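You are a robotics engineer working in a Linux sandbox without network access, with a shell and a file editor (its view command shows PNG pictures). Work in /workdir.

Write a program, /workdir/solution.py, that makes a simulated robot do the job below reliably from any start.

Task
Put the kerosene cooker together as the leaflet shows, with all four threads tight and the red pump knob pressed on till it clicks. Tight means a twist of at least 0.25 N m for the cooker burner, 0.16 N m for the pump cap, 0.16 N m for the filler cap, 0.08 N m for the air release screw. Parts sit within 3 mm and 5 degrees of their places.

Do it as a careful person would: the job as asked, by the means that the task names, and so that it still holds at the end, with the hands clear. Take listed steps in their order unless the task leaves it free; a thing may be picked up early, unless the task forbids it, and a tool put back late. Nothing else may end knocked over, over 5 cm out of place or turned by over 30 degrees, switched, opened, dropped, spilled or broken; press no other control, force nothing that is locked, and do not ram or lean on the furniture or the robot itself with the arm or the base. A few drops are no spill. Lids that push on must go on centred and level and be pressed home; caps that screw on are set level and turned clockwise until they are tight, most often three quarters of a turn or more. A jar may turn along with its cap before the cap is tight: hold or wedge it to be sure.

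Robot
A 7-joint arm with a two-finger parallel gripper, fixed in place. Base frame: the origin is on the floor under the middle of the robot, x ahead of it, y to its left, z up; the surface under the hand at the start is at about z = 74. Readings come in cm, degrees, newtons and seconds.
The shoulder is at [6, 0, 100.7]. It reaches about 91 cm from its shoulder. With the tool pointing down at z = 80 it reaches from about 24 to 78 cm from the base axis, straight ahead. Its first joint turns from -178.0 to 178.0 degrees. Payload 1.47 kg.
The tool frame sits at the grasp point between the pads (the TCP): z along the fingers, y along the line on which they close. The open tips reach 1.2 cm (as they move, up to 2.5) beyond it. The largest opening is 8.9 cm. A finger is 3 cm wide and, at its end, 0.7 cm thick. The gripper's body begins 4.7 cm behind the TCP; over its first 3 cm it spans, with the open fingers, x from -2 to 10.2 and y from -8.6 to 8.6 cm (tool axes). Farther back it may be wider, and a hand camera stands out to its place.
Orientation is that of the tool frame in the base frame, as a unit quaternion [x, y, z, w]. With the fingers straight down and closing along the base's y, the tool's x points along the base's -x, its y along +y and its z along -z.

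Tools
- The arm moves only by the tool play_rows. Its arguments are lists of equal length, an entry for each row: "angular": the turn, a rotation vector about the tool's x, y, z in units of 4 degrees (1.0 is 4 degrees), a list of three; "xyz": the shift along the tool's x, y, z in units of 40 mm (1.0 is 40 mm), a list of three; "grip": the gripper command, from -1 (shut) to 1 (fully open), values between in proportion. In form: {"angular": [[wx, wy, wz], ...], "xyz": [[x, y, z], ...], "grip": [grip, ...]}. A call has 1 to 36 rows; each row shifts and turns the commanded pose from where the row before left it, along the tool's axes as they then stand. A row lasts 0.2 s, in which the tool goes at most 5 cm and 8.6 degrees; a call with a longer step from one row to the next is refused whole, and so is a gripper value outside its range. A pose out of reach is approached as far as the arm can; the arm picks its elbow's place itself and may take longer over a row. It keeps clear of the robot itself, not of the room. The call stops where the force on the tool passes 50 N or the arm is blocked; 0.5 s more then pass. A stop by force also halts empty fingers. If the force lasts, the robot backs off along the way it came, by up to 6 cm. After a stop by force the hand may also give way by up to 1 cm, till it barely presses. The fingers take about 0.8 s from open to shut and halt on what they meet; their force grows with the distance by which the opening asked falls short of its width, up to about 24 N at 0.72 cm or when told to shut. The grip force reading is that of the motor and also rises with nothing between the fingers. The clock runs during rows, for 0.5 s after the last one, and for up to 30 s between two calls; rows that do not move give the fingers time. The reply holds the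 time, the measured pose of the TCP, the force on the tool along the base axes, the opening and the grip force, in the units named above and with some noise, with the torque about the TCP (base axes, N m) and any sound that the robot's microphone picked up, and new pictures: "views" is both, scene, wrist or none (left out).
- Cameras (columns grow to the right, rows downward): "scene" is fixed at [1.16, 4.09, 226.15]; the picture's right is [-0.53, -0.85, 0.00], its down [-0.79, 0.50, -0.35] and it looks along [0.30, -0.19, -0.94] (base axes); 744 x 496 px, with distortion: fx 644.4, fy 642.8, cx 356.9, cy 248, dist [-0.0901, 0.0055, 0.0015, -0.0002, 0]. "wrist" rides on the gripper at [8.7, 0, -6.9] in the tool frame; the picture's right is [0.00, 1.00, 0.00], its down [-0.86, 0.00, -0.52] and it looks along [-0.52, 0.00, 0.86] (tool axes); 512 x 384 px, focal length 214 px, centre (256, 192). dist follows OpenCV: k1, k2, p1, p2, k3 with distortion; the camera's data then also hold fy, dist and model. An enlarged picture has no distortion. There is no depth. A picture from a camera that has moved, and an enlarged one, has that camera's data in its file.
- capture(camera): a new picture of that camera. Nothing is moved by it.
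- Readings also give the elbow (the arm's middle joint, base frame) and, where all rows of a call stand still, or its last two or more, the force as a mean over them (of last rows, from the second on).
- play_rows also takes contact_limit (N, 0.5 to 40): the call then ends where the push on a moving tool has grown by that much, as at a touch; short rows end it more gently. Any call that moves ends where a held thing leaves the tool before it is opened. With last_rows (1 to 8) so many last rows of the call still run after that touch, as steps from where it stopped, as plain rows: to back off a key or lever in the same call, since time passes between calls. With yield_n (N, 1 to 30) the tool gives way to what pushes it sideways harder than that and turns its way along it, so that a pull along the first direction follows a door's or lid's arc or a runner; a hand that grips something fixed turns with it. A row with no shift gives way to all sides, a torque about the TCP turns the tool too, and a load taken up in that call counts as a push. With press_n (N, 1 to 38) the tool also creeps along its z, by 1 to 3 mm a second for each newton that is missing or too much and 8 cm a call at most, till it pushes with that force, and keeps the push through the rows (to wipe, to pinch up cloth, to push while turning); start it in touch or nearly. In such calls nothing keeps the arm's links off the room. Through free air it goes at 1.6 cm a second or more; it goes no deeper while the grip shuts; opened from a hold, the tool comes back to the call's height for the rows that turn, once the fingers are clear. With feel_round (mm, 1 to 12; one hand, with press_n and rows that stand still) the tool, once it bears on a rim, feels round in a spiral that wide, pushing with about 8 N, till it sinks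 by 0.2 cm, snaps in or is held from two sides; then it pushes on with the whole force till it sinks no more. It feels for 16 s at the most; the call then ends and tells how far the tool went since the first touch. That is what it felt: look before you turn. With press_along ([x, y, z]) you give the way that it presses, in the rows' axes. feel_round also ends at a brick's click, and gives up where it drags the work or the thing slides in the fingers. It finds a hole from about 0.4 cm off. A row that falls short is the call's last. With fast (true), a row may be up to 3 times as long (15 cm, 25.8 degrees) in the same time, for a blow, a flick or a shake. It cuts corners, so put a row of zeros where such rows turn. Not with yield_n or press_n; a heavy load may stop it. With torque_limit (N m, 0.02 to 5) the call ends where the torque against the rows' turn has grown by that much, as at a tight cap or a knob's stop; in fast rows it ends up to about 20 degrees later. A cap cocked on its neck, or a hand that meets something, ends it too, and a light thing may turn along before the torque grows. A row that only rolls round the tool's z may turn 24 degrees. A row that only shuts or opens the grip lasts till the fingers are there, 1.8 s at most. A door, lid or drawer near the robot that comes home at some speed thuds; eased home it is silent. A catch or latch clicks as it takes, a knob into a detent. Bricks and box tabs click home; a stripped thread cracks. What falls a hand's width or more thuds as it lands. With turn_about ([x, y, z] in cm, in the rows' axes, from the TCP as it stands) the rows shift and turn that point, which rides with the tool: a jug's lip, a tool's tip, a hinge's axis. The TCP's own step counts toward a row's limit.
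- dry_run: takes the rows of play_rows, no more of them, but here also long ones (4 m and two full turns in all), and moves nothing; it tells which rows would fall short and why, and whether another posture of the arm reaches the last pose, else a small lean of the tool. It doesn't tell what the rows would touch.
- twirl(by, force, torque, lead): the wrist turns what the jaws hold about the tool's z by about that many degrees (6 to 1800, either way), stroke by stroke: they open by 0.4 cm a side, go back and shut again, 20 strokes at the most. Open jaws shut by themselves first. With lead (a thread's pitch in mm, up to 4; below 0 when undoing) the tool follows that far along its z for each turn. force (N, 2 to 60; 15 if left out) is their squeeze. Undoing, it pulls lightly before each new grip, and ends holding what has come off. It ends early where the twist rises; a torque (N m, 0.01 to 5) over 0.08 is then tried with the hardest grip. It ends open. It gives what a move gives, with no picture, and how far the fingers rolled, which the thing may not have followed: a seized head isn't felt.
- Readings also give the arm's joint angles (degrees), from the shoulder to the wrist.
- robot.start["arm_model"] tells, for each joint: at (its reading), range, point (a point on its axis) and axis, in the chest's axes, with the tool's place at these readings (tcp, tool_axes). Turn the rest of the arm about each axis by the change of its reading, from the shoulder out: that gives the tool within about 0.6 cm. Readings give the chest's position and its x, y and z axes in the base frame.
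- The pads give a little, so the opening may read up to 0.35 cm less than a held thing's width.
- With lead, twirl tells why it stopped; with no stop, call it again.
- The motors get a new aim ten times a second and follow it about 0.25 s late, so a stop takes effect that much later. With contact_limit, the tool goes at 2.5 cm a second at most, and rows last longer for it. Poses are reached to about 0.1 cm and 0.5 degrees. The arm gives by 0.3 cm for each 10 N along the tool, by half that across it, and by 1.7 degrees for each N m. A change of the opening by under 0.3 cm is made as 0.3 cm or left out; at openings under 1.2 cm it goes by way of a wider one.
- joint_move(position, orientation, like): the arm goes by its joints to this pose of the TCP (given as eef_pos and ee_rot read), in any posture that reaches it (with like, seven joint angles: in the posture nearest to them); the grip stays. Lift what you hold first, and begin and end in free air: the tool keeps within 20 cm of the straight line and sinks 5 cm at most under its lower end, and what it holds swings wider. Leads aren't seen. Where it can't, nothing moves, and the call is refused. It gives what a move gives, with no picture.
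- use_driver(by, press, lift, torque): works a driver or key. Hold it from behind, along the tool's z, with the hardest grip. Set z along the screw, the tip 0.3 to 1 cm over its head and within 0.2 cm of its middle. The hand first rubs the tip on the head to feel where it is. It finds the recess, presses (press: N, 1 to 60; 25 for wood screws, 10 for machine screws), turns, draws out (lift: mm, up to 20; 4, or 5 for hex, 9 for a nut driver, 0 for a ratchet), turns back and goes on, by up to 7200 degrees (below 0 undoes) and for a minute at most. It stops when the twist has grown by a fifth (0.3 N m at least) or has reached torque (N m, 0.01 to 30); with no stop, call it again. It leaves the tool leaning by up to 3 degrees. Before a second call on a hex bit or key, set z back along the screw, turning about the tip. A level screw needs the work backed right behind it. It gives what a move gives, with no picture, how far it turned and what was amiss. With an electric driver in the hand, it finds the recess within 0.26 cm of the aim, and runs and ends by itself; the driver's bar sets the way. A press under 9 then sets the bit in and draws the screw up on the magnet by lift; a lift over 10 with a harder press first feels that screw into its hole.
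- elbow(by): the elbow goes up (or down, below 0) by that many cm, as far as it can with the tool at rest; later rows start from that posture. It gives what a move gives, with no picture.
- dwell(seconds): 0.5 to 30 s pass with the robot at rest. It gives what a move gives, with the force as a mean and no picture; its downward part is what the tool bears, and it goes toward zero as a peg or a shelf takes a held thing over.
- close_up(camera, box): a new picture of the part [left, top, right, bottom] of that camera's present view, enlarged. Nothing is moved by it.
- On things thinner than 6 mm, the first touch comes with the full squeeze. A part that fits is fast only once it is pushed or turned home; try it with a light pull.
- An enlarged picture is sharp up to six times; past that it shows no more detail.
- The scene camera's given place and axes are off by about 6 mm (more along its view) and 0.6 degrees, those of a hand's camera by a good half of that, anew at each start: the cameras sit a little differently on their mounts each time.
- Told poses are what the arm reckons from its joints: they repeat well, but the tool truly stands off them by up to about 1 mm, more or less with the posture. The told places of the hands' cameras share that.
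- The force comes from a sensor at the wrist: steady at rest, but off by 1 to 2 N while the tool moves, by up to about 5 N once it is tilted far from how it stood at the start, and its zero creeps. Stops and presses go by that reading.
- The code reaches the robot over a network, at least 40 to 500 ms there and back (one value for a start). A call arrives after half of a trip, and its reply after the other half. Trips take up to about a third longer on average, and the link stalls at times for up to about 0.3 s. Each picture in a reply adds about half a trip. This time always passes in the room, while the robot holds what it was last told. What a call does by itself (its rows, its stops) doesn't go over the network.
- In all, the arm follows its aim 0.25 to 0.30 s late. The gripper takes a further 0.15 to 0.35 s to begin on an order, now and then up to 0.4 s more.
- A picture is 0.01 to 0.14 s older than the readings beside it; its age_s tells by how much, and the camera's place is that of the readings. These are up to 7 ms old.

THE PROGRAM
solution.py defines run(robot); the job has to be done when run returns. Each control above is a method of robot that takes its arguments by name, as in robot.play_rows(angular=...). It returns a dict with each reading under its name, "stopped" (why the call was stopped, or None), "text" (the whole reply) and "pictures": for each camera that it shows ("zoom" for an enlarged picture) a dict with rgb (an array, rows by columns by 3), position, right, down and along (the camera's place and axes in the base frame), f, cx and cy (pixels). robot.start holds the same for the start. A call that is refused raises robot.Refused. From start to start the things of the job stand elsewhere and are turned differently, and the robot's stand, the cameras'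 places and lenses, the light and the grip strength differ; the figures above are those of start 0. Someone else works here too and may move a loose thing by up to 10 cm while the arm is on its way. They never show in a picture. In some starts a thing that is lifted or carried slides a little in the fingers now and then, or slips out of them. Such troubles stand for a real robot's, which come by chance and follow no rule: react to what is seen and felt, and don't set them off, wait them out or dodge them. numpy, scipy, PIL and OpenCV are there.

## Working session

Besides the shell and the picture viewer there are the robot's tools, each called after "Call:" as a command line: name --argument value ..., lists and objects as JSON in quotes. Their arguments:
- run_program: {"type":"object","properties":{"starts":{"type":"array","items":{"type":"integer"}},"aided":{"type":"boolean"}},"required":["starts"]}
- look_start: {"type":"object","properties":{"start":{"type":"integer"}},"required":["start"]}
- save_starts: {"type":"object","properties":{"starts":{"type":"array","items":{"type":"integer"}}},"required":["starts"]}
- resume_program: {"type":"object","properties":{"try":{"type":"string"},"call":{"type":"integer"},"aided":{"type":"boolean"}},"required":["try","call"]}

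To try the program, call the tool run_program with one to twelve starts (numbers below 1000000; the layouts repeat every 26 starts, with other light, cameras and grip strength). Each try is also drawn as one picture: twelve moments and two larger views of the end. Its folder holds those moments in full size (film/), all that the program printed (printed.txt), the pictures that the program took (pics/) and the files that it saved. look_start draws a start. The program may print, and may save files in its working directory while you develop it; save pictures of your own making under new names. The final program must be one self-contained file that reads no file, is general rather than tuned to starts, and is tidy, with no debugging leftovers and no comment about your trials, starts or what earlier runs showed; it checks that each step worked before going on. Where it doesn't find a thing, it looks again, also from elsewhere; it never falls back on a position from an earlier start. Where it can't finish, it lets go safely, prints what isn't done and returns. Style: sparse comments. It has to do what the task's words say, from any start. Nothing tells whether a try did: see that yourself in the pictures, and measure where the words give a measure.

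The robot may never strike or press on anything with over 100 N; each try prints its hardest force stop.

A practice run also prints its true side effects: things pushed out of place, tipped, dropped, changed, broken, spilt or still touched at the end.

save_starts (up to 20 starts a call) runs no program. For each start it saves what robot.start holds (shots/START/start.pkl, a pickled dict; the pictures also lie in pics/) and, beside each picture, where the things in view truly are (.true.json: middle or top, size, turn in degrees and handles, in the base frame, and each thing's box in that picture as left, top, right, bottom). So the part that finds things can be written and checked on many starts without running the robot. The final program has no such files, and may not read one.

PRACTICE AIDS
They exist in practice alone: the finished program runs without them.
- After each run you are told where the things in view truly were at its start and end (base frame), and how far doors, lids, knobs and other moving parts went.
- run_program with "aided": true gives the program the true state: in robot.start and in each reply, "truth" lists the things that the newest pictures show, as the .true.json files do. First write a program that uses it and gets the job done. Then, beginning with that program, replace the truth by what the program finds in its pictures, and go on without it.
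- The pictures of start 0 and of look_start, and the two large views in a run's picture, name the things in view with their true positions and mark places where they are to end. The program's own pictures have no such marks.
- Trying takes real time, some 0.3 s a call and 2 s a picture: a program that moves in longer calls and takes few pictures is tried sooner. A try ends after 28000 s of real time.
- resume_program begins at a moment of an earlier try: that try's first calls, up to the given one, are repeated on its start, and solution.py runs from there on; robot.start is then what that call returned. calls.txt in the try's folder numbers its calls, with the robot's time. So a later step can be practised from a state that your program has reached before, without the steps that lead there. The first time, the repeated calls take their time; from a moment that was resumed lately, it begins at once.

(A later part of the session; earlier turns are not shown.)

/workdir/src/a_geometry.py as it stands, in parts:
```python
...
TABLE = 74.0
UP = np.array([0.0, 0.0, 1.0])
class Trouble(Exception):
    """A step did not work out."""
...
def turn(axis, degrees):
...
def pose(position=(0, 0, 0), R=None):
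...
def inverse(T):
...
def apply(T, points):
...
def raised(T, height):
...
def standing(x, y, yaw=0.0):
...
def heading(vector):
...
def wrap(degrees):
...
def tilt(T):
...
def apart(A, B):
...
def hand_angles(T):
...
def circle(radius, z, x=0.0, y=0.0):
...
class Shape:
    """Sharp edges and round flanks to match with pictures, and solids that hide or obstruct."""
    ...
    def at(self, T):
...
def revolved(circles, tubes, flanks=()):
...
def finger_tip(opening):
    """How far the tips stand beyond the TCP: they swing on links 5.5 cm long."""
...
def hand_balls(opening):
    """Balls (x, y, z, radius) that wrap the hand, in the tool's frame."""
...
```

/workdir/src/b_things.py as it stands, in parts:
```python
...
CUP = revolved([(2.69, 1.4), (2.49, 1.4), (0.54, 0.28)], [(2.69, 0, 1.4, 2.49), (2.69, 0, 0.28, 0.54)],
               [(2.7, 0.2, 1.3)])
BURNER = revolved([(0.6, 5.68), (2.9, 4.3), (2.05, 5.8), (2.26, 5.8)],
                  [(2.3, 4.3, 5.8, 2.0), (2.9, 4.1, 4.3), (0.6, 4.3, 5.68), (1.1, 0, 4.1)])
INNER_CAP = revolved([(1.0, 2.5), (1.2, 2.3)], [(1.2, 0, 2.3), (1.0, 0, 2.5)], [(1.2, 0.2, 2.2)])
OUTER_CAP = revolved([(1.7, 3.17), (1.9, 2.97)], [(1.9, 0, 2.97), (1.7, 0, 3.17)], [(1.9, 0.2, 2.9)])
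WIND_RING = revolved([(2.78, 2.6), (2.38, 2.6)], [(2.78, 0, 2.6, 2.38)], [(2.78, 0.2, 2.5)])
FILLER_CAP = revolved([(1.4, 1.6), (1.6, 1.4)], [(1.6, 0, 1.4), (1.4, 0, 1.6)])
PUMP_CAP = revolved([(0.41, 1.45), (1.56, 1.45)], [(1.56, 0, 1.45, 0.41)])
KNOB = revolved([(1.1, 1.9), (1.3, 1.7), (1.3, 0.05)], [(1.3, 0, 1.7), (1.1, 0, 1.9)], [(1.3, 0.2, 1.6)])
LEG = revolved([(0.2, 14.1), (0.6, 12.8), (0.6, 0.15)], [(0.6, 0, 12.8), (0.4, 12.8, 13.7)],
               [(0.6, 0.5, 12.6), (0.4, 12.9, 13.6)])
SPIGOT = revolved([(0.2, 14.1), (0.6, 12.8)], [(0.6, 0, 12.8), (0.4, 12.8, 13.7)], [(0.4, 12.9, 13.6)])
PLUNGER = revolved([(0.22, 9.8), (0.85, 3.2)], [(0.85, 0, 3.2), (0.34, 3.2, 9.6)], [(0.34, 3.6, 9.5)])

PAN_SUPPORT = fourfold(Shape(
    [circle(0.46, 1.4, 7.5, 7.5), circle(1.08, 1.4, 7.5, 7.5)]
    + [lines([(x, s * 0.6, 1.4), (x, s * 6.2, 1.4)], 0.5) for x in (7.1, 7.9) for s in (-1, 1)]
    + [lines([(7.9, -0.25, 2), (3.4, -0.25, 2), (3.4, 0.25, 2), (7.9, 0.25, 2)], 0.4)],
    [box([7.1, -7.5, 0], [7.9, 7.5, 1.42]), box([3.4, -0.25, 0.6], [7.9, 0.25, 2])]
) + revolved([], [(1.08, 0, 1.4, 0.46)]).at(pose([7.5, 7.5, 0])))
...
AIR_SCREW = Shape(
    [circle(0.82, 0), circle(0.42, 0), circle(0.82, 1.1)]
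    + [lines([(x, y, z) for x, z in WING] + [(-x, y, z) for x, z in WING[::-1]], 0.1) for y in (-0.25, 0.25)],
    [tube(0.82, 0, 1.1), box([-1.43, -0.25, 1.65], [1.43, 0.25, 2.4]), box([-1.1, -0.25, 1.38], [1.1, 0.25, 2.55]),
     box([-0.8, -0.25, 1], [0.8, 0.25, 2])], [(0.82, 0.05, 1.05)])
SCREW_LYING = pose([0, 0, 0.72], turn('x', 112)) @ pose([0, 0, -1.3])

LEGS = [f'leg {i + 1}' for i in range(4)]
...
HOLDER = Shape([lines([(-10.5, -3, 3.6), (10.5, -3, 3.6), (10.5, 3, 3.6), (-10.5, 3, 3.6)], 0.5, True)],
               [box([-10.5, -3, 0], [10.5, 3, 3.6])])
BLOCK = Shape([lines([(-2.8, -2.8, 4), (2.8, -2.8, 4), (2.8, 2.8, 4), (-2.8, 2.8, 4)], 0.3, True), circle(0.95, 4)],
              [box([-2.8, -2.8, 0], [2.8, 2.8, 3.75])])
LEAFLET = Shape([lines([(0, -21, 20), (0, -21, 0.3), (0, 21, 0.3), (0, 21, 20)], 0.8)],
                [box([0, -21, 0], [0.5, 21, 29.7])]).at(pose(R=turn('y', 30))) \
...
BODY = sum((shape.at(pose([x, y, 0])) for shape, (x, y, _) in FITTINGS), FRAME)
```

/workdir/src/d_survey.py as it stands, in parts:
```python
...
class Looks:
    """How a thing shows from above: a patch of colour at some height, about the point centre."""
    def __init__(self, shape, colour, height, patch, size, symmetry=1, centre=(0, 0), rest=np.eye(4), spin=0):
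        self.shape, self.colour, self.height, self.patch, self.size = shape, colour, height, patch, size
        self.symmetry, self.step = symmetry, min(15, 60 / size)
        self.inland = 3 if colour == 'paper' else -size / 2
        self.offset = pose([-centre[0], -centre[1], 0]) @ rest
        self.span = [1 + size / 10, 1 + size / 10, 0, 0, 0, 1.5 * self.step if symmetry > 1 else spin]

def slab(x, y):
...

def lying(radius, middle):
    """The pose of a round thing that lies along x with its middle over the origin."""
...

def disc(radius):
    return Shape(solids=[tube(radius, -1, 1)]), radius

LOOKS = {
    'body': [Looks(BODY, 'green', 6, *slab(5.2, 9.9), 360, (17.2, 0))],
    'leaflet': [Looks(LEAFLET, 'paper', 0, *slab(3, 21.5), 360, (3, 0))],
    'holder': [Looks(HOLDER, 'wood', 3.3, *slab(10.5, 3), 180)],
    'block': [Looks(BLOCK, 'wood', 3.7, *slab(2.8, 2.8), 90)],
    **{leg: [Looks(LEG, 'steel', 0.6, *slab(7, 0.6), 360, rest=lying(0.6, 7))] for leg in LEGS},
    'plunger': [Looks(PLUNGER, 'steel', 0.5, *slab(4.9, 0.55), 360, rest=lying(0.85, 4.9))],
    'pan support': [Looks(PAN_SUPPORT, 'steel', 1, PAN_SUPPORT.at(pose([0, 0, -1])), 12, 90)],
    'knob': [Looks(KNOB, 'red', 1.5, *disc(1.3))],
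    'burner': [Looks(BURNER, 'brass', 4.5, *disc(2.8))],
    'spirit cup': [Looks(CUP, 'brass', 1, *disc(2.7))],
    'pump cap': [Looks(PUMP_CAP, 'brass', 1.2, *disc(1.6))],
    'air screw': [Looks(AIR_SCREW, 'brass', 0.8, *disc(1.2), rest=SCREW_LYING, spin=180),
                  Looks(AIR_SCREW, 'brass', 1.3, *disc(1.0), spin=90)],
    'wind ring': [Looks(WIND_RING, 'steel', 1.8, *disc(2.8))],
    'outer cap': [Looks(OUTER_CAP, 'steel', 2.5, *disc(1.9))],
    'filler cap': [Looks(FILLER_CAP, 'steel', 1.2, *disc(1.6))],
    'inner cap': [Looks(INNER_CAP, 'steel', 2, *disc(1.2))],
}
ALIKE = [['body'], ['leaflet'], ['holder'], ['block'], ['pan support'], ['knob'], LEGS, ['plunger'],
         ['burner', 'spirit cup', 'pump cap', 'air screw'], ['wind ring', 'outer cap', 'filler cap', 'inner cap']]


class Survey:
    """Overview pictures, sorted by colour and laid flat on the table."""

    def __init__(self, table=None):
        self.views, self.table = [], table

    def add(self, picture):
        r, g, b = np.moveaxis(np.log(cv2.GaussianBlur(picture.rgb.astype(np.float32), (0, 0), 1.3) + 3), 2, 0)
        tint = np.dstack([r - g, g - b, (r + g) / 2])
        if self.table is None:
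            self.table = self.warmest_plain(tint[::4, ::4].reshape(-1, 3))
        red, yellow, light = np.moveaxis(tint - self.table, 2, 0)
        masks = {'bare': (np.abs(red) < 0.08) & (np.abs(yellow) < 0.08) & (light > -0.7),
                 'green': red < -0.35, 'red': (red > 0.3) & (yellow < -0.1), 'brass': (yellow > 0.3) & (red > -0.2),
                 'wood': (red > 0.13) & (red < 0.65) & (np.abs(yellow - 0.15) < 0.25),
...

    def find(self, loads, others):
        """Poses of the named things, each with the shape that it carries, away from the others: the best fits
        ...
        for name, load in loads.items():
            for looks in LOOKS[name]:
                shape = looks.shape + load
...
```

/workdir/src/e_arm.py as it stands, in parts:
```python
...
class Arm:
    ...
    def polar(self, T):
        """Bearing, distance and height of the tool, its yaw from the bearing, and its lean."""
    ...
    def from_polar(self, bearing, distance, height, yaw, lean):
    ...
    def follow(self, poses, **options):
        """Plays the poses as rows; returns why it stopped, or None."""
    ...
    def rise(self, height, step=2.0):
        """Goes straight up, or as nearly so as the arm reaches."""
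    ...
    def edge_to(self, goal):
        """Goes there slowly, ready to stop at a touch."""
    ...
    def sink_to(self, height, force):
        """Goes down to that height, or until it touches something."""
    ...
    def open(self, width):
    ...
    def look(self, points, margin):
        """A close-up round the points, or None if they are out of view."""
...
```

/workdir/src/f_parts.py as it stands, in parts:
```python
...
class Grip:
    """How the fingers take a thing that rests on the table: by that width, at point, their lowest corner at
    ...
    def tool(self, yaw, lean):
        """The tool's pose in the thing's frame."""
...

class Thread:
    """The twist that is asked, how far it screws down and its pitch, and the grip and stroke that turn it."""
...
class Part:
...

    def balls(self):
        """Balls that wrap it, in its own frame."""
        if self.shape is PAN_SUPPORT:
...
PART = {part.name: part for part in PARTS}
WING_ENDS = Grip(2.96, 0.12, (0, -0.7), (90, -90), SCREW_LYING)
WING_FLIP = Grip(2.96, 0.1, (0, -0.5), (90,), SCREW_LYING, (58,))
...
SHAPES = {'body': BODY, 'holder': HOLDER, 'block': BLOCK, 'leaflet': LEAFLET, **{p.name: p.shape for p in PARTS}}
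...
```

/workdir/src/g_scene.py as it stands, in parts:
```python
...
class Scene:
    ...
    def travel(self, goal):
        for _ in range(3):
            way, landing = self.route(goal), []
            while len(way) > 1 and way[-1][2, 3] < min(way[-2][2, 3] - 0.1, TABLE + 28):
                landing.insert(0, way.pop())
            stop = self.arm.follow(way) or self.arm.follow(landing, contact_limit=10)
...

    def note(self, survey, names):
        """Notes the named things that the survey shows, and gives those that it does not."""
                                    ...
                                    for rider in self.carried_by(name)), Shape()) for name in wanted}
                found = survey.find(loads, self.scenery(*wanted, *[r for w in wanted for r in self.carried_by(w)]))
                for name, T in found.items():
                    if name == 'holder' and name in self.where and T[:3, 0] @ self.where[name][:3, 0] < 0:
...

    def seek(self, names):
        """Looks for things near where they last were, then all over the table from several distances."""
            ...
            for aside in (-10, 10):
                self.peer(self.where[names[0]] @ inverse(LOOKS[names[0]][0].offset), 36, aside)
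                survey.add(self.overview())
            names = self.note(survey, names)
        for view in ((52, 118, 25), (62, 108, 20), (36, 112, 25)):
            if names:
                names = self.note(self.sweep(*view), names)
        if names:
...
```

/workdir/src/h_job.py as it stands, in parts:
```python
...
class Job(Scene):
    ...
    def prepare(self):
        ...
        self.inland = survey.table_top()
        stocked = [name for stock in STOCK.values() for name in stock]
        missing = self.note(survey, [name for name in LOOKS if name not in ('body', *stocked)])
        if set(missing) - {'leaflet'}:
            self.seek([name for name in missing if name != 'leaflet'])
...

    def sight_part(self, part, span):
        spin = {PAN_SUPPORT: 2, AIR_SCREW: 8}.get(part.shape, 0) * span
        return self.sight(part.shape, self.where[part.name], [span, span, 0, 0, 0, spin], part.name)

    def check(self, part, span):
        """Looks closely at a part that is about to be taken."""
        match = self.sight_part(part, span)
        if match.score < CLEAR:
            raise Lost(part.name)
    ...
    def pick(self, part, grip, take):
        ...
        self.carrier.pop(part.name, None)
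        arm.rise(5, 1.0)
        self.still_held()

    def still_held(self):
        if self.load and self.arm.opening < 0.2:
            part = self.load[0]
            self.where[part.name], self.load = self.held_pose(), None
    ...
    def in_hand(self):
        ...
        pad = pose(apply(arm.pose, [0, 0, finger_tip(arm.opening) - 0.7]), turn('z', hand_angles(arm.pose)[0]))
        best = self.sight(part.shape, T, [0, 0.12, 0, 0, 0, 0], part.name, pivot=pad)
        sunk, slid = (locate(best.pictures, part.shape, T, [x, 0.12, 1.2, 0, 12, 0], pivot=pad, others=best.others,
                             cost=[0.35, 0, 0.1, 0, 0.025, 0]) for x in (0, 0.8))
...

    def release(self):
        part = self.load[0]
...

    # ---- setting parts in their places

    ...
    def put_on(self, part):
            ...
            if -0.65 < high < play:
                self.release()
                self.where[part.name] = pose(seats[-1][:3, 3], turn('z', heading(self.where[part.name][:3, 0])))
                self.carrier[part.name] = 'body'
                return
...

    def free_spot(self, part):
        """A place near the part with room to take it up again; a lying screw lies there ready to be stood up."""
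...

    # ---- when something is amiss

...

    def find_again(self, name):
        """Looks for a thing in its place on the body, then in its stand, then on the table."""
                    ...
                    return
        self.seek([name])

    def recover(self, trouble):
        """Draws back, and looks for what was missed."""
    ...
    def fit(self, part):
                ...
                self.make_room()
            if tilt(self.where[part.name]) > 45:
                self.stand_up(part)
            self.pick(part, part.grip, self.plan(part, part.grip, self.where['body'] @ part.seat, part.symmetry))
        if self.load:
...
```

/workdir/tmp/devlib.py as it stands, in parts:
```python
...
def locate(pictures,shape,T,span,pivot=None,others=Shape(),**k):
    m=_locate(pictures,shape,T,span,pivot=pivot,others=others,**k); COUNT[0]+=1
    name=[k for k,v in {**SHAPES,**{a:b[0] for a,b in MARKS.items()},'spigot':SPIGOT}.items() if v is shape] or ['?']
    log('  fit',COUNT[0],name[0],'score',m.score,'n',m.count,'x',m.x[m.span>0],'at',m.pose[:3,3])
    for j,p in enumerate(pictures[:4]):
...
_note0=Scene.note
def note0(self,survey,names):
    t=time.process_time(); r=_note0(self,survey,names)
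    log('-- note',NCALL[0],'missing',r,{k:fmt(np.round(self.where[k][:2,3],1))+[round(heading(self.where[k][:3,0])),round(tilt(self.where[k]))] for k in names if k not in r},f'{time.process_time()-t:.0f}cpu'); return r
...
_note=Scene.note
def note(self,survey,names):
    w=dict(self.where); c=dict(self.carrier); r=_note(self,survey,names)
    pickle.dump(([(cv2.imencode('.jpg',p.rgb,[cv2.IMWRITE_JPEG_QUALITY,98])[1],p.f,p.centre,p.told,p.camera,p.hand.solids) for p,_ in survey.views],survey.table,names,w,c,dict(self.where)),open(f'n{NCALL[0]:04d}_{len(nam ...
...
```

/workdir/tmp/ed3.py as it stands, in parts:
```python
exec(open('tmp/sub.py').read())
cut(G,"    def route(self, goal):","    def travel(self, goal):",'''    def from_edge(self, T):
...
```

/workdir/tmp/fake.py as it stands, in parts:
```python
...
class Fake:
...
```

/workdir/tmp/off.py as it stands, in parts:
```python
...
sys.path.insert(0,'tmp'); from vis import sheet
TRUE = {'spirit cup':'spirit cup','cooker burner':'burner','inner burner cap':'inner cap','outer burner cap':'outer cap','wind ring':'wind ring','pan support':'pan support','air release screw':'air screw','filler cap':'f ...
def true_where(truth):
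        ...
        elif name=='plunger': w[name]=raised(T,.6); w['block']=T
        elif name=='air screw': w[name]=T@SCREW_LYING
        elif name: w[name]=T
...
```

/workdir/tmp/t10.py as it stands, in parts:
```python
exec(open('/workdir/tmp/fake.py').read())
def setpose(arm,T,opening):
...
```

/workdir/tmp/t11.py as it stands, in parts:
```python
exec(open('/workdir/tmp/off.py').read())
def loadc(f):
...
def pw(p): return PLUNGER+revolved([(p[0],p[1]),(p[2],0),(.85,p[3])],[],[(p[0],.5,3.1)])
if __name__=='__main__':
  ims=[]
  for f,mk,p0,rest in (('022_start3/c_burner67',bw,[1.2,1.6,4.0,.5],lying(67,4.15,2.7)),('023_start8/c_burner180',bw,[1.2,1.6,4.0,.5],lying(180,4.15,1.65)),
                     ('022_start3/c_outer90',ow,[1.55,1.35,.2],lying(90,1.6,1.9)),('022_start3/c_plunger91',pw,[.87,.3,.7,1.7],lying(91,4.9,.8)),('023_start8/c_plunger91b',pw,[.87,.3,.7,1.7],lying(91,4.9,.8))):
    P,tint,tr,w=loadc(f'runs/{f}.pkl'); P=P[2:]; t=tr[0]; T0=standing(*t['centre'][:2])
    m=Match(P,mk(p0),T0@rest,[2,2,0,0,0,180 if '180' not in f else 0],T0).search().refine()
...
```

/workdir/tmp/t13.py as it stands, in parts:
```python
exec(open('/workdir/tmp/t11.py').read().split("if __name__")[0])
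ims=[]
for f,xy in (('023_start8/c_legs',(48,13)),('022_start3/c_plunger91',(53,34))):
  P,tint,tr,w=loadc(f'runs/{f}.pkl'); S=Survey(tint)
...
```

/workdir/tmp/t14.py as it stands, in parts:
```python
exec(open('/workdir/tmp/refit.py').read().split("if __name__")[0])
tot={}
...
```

View /workdir/tmp/m.png

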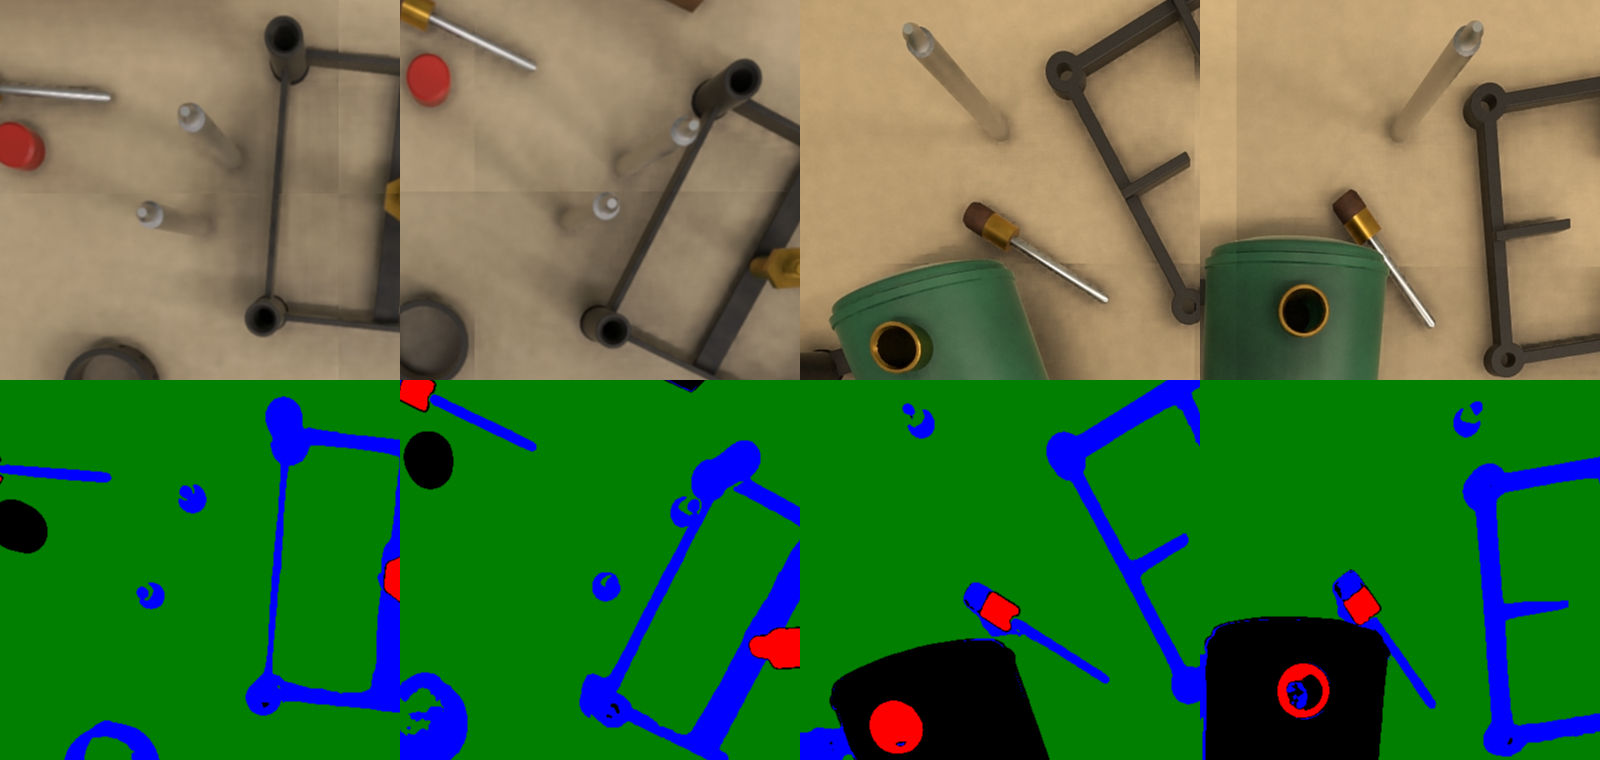

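```bash
cd /workdir && cp -r src tmp/src_before_lie && cat > tmp/ed4.py <<'EOF'
exec(open('tmp/sub.py').read())
sub(B,"""[(2.3, 4.3, 5.8, 2.0), (2.9, 4.1, 4.3), (0.6, 4.3, 5.68), (1.1, 0, 4.1)])
""","""[(2.3, 4.3, 5.8, 2.0), (2.9, 4, 4.3), (0.6, 4.3, 5.68), (1.28, 0, 1.6), (1.1, 2.2, 4)])
WHOLE_BURNER = BURNER + revolved([(1.28, 0), (0.6, 0), (1.28, 1.6), (2.9, 4)], [], [(1.28, 0.1, 1.5), (2.28, 4.5, 5.6)])
""")
sub(B,"""PLUNGER = revolved([(0.22, 9.8), (0.85, 3.2)], [(0.85, 0, 3.2), (0.34, 3.2, 9.6)], [(0.34, 3.6, 9.5)])
""","""PLUNGER = revolved([(0.22, 9.8), (0.85, 3.05)], [(0.85, 0, 3.05), (0.34, 3, 9.6)], [(0.34, 3.6, 9.5)])
WHOLE_PLUNGER = Shape([circle(0.85, 3.05), circle(0.85, 1.5), circle(0.5, 0)], PLUNGER.solids,
                      [(0.85, 0.2, 2.9), (0.33, 3.2, 9.5)])
""")
sub(B,"SCREW_LYING = pose([0, 0, 0.72], turn('x', 112)) @ pose([0, 0, -1.3])\n","")
cut(D,"def lying(radius, middle):","def disc(radius):","")
cut(D,"LOOKS = {","class Survey:","")
sub(D,"""        self.offset = pose([-centre[0], -centre[1], 0]) @ rest
""","""        self.rest, self.offset = rest, pose([-centre[0], -centre[1], 0]) @ rest
""")
sub(D,"    def find(self, loads, others):","    def find(self, loads, others, catalogue):")
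sub(D,"for looks in LOOKS[name]:","for looks in catalogue[name]:")
sub(F,"class Thread:",'''class Lie(Looks):
    """A way that a round part lies: tipped by an angle, the point middle of its axis at a height. The fingers
    carry it by its widest place, at that point. Or they take it by width, their rear corner so far under and along
    its axis, and turn it up by flip."""

    def __init__(self, shape, colour, patch, tipped, widest, width, corner, flip=90, **options):
        angle, middle, height = tipped
        rest = pose(height * UP, turn('x', angle)) @ pose(-middle * UP)
        super().__init__(shape, colour, max(height, 0.8), *patch, rest=rest, spin=180 * (angle < 180), **options)
        _, y, z = apply(rest, [0, -corner[0], corner[1]])
        self.carry = Grip(widest, max(0.12, height - 0.9), (0, 0), (90, -90), rest)
        self.lever = Grip(width, z, (0, y), (90,), rest, (max(58, flip - 38),))
        self.flip = flip

    def flip_poses(self, T):
        """The tool's poses that turn the part lying at T up, with its lowest edge on the table."""
        take = T @ self.lever.tool(90, self.lever.leans[0])
        pivot = pose((T @ inverse(self.rest))[:3, 3], take[:3, :3])
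        swings = [pivot @ pose(R=turn('y', -a)) @ inverse(pivot) for a in np.linspace(0, self.flip, 17)[1:]]
        return [take] + [raised(S @ take, TABLE - apply(S @ T, self.shape.edges[:, :3])[:, 2].min()) for S in swings]


def on_side(shape, colour, radius, bore, height):
    whole = Shape([shape.edges, circle(radius, 0), circle(bore, 0)], shape.solids, [(radius, 0.1, height - 0.3)])
    return Lie(whole, colour, disc(min(radius, height)), (90, height / 2, radius), 2 * radius, 2 * radius,
               (min(radius - 0.12, 1.45), 1.7))


class Thread:''')
sub(F,"""    def balls(self):
""",'''    def lie(self, T):
        """The way that it lies in that pose, or None if it stands."""
        lies = [looks for looks in ANY_LOOKS[self.name] if isinstance(looks, Lie) and tilt(T) > 45]
        return min(lies, key=lambda lie: abs(tilt(lie.rest) - tilt(T)), default=None)

    def balls(self):
''')
cut(F,"WING_ENDS = ","NECK = ","")
s=open(F).read()+'''
LOOKS = {
    'body': [Looks(BODY, 'green', 6, *slab(5.2, 9.9), 360, (17.2, 0))],
    'leaflet': [Looks(LEAFLET, 'paper', 0, *slab(3, 21.5), 360, (3, 0))],
    'holder': [Looks(HOLDER, 'wood', 3.3, *slab(10.5, 3), 180)],
    'block': [Looks(BLOCK, 'wood', 3.7, *slab(2.8, 2.8), 90)],
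    'pan support': [Looks(PAN_SUPPORT, 'steel', 1, PAN_SUPPORT.at(pose([0, 0, -1])), 12, 90)],
    'knob': [Looks(KNOB, 'red', 1.5, *disc(1.3))],
    'burner': [Looks(BURNER, 'brass', 4.5, *disc(2.8))],
    'spirit cup': [Looks(CUP, 'brass', 1, *disc(2.7))],
    'pump cap': [Looks(PUMP_CAP, 'brass', 1.2, *disc(1.6))],
    'air screw': [Looks(AIR_SCREW, 'brass', 1.3, *disc(1.0), spin=90),
                  Lie(AIR_SCREW, 'brass', disc(1.2), (112, 2.05, 0.44), 2.96, 2.96, (0.39, 2), 96, centre=(0, 0.7))],
    'wind ring': [Looks(WIND_RING, 'steel', 1.8, *disc(2.8))],
    'outer cap': [Looks(OUTER_CAP, 'steel', 2.5, *disc(1.9))],
    'filler cap': [Looks(FILLER_CAP, 'steel', 1.2, *disc(1.6))],
    'inner cap': [Looks(INNER_CAP, 'steel', 2, *disc(1.2))],
}
FALLEN = {
    **dict.fromkeys(LEGS, [Looks(LEG, 'steel', 13, *disc(0.65)),
                           Lie(LEG, 'steel', slab(0.6, 7), (90, 7, 0.6), 1.2, 1.2, (0.48, 8), symmetry=360)]),
    'plunger': [Looks(PLUNGER, 'brass', 2.8, *disc(0.85)),
                Lie(WHOLE_PLUNGER, 'brass', disc(0.85), (91, 2.25, 0.84), 1.7, 1.7, (0.7, 2.2), 91)],
    'burner': [Lie(WHOLE_BURNER, 'brass', disc(2.6), (67.5, 4.15, 2.76), 5.8, 4.6, (1.45, 4.95), 67.5, centre=(0, 0.5)),
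               Lie(WHOLE_BURNER, 'brass', disc(2.6), (111, 4.15, 2.76), 5.8, 4.6, (1.45, 6.8), 42, centre=(0, 0.5)),
               Lie(WHOLE_BURNER, 'brass', disc(2.8), (180, 4.15, 1.65), 5.8, 2.56, (0.3, 1.8), 100)],
    'inner cap': [on_side(INNER_CAP, 'steel', 1.2, 0.9, 2.5)],
    'outer cap': [on_side(OUTER_CAP, 'steel', 1.9, 1.55, 3.17)],
    'wind ring': [on_side(WIND_RING, 'steel', 2.78, 2.38, 2.6)],
    'filler cap': [on_side(FILLER_CAP, 'steel', 1.6, 1.1, 1.6)],
    'pump cap': [on_side(PUMP_CAP, 'brass', 1.6, 1.25, 1.45)],
    'knob': [on_side(KNOB, 'red', 1.3, 0.4, 1.9)],
}
ANY_LOOKS = {name: LOOKS.get(name, []) + FALLEN.get(name, []) for name in SHAPES}
ALIKE = [['body'], ['leaflet'], ['holder'], ['block'], ['pan support'], ['knob'], LEGS, ['plunger'],
         ['burner', 'spirit cup', 'pump cap', 'air screw'], ['wind ring', 'outer cap', 'filler cap', 'inner cap']]
'''
open(F,'w').write(s)
# scene
sub(G,"    def note(self, survey, names):","    def note(self, survey, names, catalogue=LOOKS):")
sub(G,"""                found = survey.find(loads, self.scenery(*wanted, *[r for w in wanted for r in self.carried_by(w)]))
""","""                others = self.scenery(*wanted, *[rider for name in wanted for rider in self.carried_by(name)])
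                found = survey.find(loads, others, catalogue)
""")
sub(G,"    def seek(self, names):","    def seek(self, names, catalogue=LOOKS):")
sub(G,"inverse(LOOKS[names[0]][0].offset)","inverse(catalogue[names[0]][0].offset)")
sub(G,"            names = self.note(survey, names)\n","            names = self.note(survey, names, catalogue)\n")
sub(G,"self.note(self.sweep(*view), names)","self.note(self.sweep(*view), names, catalogue)")
# job
sub(H,"""        stocked = [name for stock in STOCK.values() for name in stock]
        missing = self.note(survey, [name for name in LOOKS if name not in ('body', *stocked)])
""","""        missing = self.note(survey, [name for name in LOOKS if name != 'body'])
""")
cut(H,"    def sight_part(self, part, span):","    def check(self, part, span):",'''    def sight_part(self, part, span):
        T = self.where[part.name]
        lie = part.lie(T)
        spin = 8 if lie and lie.spin or part.shape is AIR_SCREW else 2 if part.shape is PAN_SUPPORT else 0
        pivot = pose((T @ inverse(lie.rest) if lie else T)[:3, 3])
        return self.sight((lie or part).shape, T, [span, span, 0, 0, 0, spin * span], part.name, pivot=pivot)

''')
sub(D,"self.symmetry, self.step = symmetry, min(15, 60 / size)","self.symmetry, self.spin, self.step = symmetry, spin, min(15, 60 / size)")
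sub(H,"        if self.load and self.arm.opening < 0.2:\n","        if self.load and self.arm.opening < max(0.2, self.grip.width - 0.6):\n")
sub(H,"""        arm.rise(5, 1.0)
        self.still_held()
""","""        if arm.rise(5, 1.0):
            arm.rest()
        self.still_held()
""")
sub(H,"""        best = self.sight(part.shape, T, [0, 0.12, 0, 0, 0, 0], part.name, pivot=pad)
        sunk, slid = (locate(best.pictures, part.shape, T,""","""        best = self.sight((part.lie(T) or part).shape, T, [0, 0.12, 0, 0, 0, 0], part.name, pivot=pad)
        sunk, slid = (locate(best.pictures, best.shape, T,""")
cut(H,"    def free_spot(self, part):","    # ---- when something is amiss",'''    def flip_room(self, lie, T, scenery):
        """The room that the hand has to turn up a part that lies at T; its foot has to point away from the arm."""
        poses = [raised(G, h) for G in lie.flip_poses(T)[::4] for h in (0.5, 5)]
        _, distance, _, yaw, _ = self.arm.polar(poses[0])
        if distance < 38 or abs(yaw) > 12 or min(map(self.arm.slack, poses)) < 1:
            return -np.inf
        return self.room(poses, hand_balls(lie.lever.width + 1.6), scenery).min()

    def free_spot(self, part):
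        """A place near the part with room to take it up again, or to turn it up if it lies."""
        arm, here, scenery, spots = self.arm, self.where[part.name], self.scenery(part.name) + self.frame(), []
        lie, balls = part.lie(here), part.balls()[:, :3]
        for bearing, distance in itertools.product(range(-140, 141, 4), (42, 46, 50, 54, 58)):
            T = standing(*arm.from_polar(bearing, distance, 0, 0, 0)[:2, 3], bearing - 90)
            if self.from_edge(T) > 6:
                if lie:
                    room, T = self.flip_room(lie, T @ lie.rest, scenery), T @ lie.rest
                else:
                    room = self.gaps([T @ part.grip.tool(90, 0)], part.grip.width + 1.6, scenery)[0]
                spots.append((min(4, room, scenery.distance(apply(T, balls)).min() - 1) - apart(T, here) / 100, T))
        if not spots:
            raise Trouble('there is no free place on the table')
        return max(spots, key=lambda spot: spot[0])[1]

    def set_down(self, spot):
        arm, put = self.arm, spot @ inverse(self.load[1])
        arm.edge_to(raised(put, 0.8))
        arm.sink_to(put[2, 3] - 0.6, 3)
        self.still_held()
        self.release(spot)
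        arm.rise(6, 1.0)

    def lay(self, spot):
        """Takes the held part to that place on the table."""
        self.travel(raised(spot @ inverse(self.load[1]), 5))
        self.in_hand()
        self.set_down(spot)

    def shift(self, part):
        """Carries a part to a free place. One that lies the wrong way round is turned half way only."""
        here, spot = self.where[part.name], self.free_spot(part)
        lie, askew = part.lie(here), wrap(heading(here[:3, 0]) - self.arm.polar(here)[0] + 90)
        grip, symmetry = (lie.carry, 360) if lie else (part.grip, part.symmetry)
        if lie and abs(askew) > 135:
            spot = spot @ inverse(lie.rest) @ pose(R=turn('z', 90 * np.sign(askew))) @ lie.rest
        self.pick(part, grip, self.plan(part, grip, spot, symmetry))
        if not lie:
            spot = self.plan_put(part, inverse(self.grasp), grip.width, spot, symmetry)[1] @ self.grasp
        self.lay(spot)

    def make_room(self):
        """Moves the parts that the legs and the pan support would hem in."""
        for part in map(PART.get, ('air screw', 'filler cap', 'pump cap', 'knob')):
            here = self.where[part.name]
            grip = part.lie(here).carry if part.lie(here) else part.grip
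            if self.frame().distance(here[:3, 3] + 15 * UP) < 12:
                takes = [here @ grip.tool(yaw, lean) for yaw in grip.sides or range(0, 360, 15) for lean in (0, 8, 15)]
                if self.best_tool(takes, grip.width + 1.6, self.frame(), 7)[0] < 1.5:
                    self.shift(part)

    def turn_up(self, part, lie):
        """Takes a lying part with the hand leant one way, and sets it down with the hand leant the other."""
        for _ in range(2):
            if self.flip_room(lie, self.where[part.name], self.scenery(part.name)) < 2:
                self.shift(part)
        self.pick(part, lie.lever, lie.flip_poses(self.where[part.name])[0])
        poses = lie.flip_poses(self.where[part.name])
        stop = self.arm.follow([raised(G, 4) for G in poses[1:]])
        self.still_held()
        if stop:
            raise Trouble(f'the {part.name} could not be turned up ({stop})')
        if part.height > 8:
            self.in_hand()
        end = poses[-1] @ inverse(poses[0]) @ self.where[part.name]
        self.set_down(end)
        if tilt(end) > 45:
            self.make_out(part)
        else:
            self.where[part.name] = standing(end[0, 3], end[1, 3], heading(end[:3, 0]))

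''')
cut(H,"    def release(self):","    # ---- setting parts",'''    def release(self, T):
        self.where[self.load[0].name], self.load = T, None
        self.arm.open(self.arm.opening + 1.2)

''')
sub(H,"""                self.release()
                self.where[part.name] = pose(seats[-1][:3, 3], turn('z', heading(self.where[part.name][:3, 0])))
""","""                self.release(pose(seats[-1][:3, 3], turn('z', heading(self.held_pose()[:3, 0]))))
""")
sub(H,"    def find_again(self, name):",'''    def make_out(self, part):
        """Looks from two sides at how a part stands or lies on the table."""
        half, pictures, fits = part.height / 2 * UP, [], []
        middle = apply(self.where[part.name], half)
        spot = standing(middle[0], middle[1], self.arm.polar(pose(middle))[0] - 90)
        for aside in (-10, 10):
            self.peer(spot, 23, aside)
            pictures.append(self.arm.look(middle, 2 + max(part.radius, part.height / 2)))
        for looks in ANY_LOOKS[part.name]:
            T = spot @ pose(apply(looks.rest, half) * [-1, -1, 0]) @ looks.rest
            fits.append(locate([p for p in pictures if p], looks.shape, T, [2, 2, 0, 0, 0, looks.spin],
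                               pivot=spot, others=self.scenery(part.name)))
        self.where[part.name] = max(fits, key=lambda match: match.score).pose

    def find_again(self, name):''')
sub(H,"""                    return
        self.seek([name])
""","""                    return
        self.seek([name], ANY_LOOKS)
        if len(ANY_LOOKS[name]) > 1:
            self.make_out(PART[name])
""")
sub(H,"""            if tilt(self.where[part.name]) > 45:
                self.stand_up(part)
""","""            for _ in range(3):
                if lie := part.lie(self.where[part.name]):
                    self.turn_up(part, lie)
""")
sub(L,"def note0(self,survey,names):\n    t=time.process_time(); r=_note0(self,survey,names)","def note0(self,survey,names,*a):\n    t=time.process_time(); r=_note0(self,survey,names,*a)")
sub(L,"def note(self,survey,names):\n    w=dict(self.where); c=dict(self.carrier); r=_note(self,survey,names)","def note(self,survey,names,*a):\n    w=dict(self.where); c=dict(self.carrier); r=_note(self,survey,names,*a)")
sub(L,"name=[k for k,v in {**SHAPES,**{a:b[0] for a,b in MARKS.items()},'spigot':SPIGOT}.items() if v is shape] or ['?']","name=[k for k,v in {**SHAPES,**{a:b[0] for a,b in MARKS.items()},'spigot':SPIGOT,**{k+'@':v[-1].shape for k,v in FALLEN.items()}}.items() if v is shape] or ['?']")
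sub(L,"'at',m.pose[:3,3])","'at',m.pose[:3,3],*(['tilt',round(tilt(m.pose))] if tilt(m.pose)>20 else []))")
sub('tmp/off.py',"T@SCREW_LYING","T@LOOKS['air screw'][1].offset")
sub('tmp/refit.py',"'spigot':SPIGOT}","'spigot':SPIGOT,**{k+'@':v[-1].shape for k,v in FALLEN.items()}}")
EOF
python3 tmp/ed4.py && ./build.sh tmp/devlib.py && cat > tmp/t15.py <<'EOF'
exec(open('/workdir/tmp/t11.py').read().split("if __name__")[0])
exec(open('/workdir/tmp/fake.py').read())
old=pose([0,0,0.72],turn('x',112))@pose([0,0,-1.3]); lie=LOOKS['air screw'][1]
print(np.abs(lie.offset-old).max(), np.abs(lie.lever.tool(90,58)-Grip(2.96,.1,(0,-.5),(90,),old,(58,)).tool(90,58)).max())
for name,L_ in ANY_LOOKS.items():
    for lie in L_:
        if isinstance(lie,Lie) and name not in LEGS[1:]:
            T=standing(50,0,-90)@lie.rest; P=lie.flip_poses(T); tip=finger_tip(lie.lever.width); b=hand_balls(lie.lever.width); big=b[b[:,3]>1]
            low=lambda G:(round(apply(G,[[-1.45,0,tip],[1.45,0,tip]])[:,2].min()-TABLE,2),round((apply(G,big[:,:3])[:,2]-big[:,3]).min()-TABLE,1))
            print(name,round(tilt(lie.rest)),'edge low',round(apply(T,lie.shape.edges[:,:3])[:,2].min()-TABLE,2),'take',*low(P[0]),'put',*low(P[-1]),'lean',round(hand_angles(P[-1])[1]),'tilt',round(tilt(P[-1]@inverse(P[0])@T)))
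for f,name in (('022_start3/c_burner67','burner'),('023_start8/c_burner180','burner'),('022_start3/c_outer90','outer cap'),('022_start3/c_plunger91','plunger'),('023_start8/c_plunger91b','plunger'),('023_start8/c_legs','leg 4'),('022_start3/c_plunger91','leg 4')):
    P,tint,tr,w=loadc(f'runs/{f}.pkl'); S=Survey(tint)
    for p in P[:2]: S.add(p)
    t=time.time(); others=sum((SHAPES[k].at(T) for k,T in w.items() if k!=name),Shape())
    r=S.find({name:Shape()},others,ANY_LOOKS)
    T=r.get(name); print(f,name,None if T is None else (np.round(apply(T,[0,0,PART[name].height/2]),1),round(tilt(T)),round(heading(T[:3,0]))),tr and tr[0]['centre'],round(time.time()-t))
    if T is not None and len(P)>2 and name!='leg 4':
        half=PART[name].height/2*UP; mid=apply(T,half); spot=standing(*mid[:2])
        print('    ',[(round(tilt(l.rest)),round(m.score,2),round(heading(m.pose[:3,0]))) for l in ANY_LOOKS[name] for m in [locate(P[3:],l.shape,spot@pose(apply(l.rest,half)*[-1,-1,0])@l.rest,[2,2,0,0,0,l.spin],pivot=spot,others=others)]])
EOF
python3 tmp/t15.py 2>&1 | sed 's/np.float64//g'
```

```text
0.004612109074909609 0.004151984798741015
burner 68 edge low -0.01 take 1.73 3.6 put 4.47 7.8 lean -9 tilt 0
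burner 111 edge low -0.0 take 0.46 2.4 put 2.36 5.7 lean 16 tilt 69
burner 180 edge low 0.0 take 4.0 5.5 put 0.39 1.5 lean -38 tilt 80
inner cap 90 edge low 0.0 take 0.12 2.0 put 0.16 2.6 lean -32 tilt 0
outer cap 90 edge low 0.0 take 0.45 2.4 put 0.16 2.5 lean -32 tilt 0
wind ring 90 edge low 0.0 take 1.33 3.2 put 0.16 2.3 lean -32 tilt 0
leg 1 90 edge low 0.0 take 0.12 2.0 put 6.31 8.7 lean -32 tilt 0
air screw 112 edge low 0.01 take 0.1 2.0 put 0.26 1.3 lean -38 tilt 16
filler cap 90 edge low 0.0 take 0.15 2.1 put 0.16 2.5 lean -32 tilt 0
plunger 91 edge low -0.02 take 0.14 2.0 put 0.62 2.8 lean -33 tilt 0
pump cap 90 edge low 0.0 take 0.15 2.1 put 0.16 2.5 lean -32 tilt 0
knob 90 edge low 0.0 take 0.12 2.0 put 0.16 2.6 lean -32 tilt 0
022_start3/c_burner67 burner (array([43.9, 56.5, 76.3]), 68, -113) [43.7, 56.5, 76.3] 52
     [(0, (0.17), 0), (68, (0.6), -113), (111, (0.1), -163), (180, (0.15), 0)]
023_start8/c_burner180 burner (array([61. , 36.7, 76.9]), 180, 0) [61.0, 36.7, 76.9] 41
     [(0, (0.15), 0), (68, (0.14), -114), (111, (0.11), 134), (180, (0.63), 0)]
022_start3/c_outer90 outer cap (array([36.9, 50.4, 75.9]), 90, 67) [36.7, 50.4, 75.9] 18
     [(0, (0.3), 0), (90, (0.6), 66)]
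022_start3/c_plunger91 plunger (array([28.6, 40.9, 74.8]), 91, 46) [50.5, 31.4, 74.8] 10
     [(0, (0.0), 0), (91, (0.0), 0)]
023_start8/c_plunger91b plunger (array([52.7, 24.4, 74.8]), 91, 7) [52.5, 24.4, 74.8] 14
     [(0, (0.18), 0), (91, (0.58), 6)]
023_start8/c_legs leg 4 (array([46.1, 13.5, 81. ]), 0, 0) [] 8
022_start3/c_plunger91 leg 4 (array([ 6.4, 42.9, 74.6]), 90, -135) [50.5, 31.4, 74.8] 7
```

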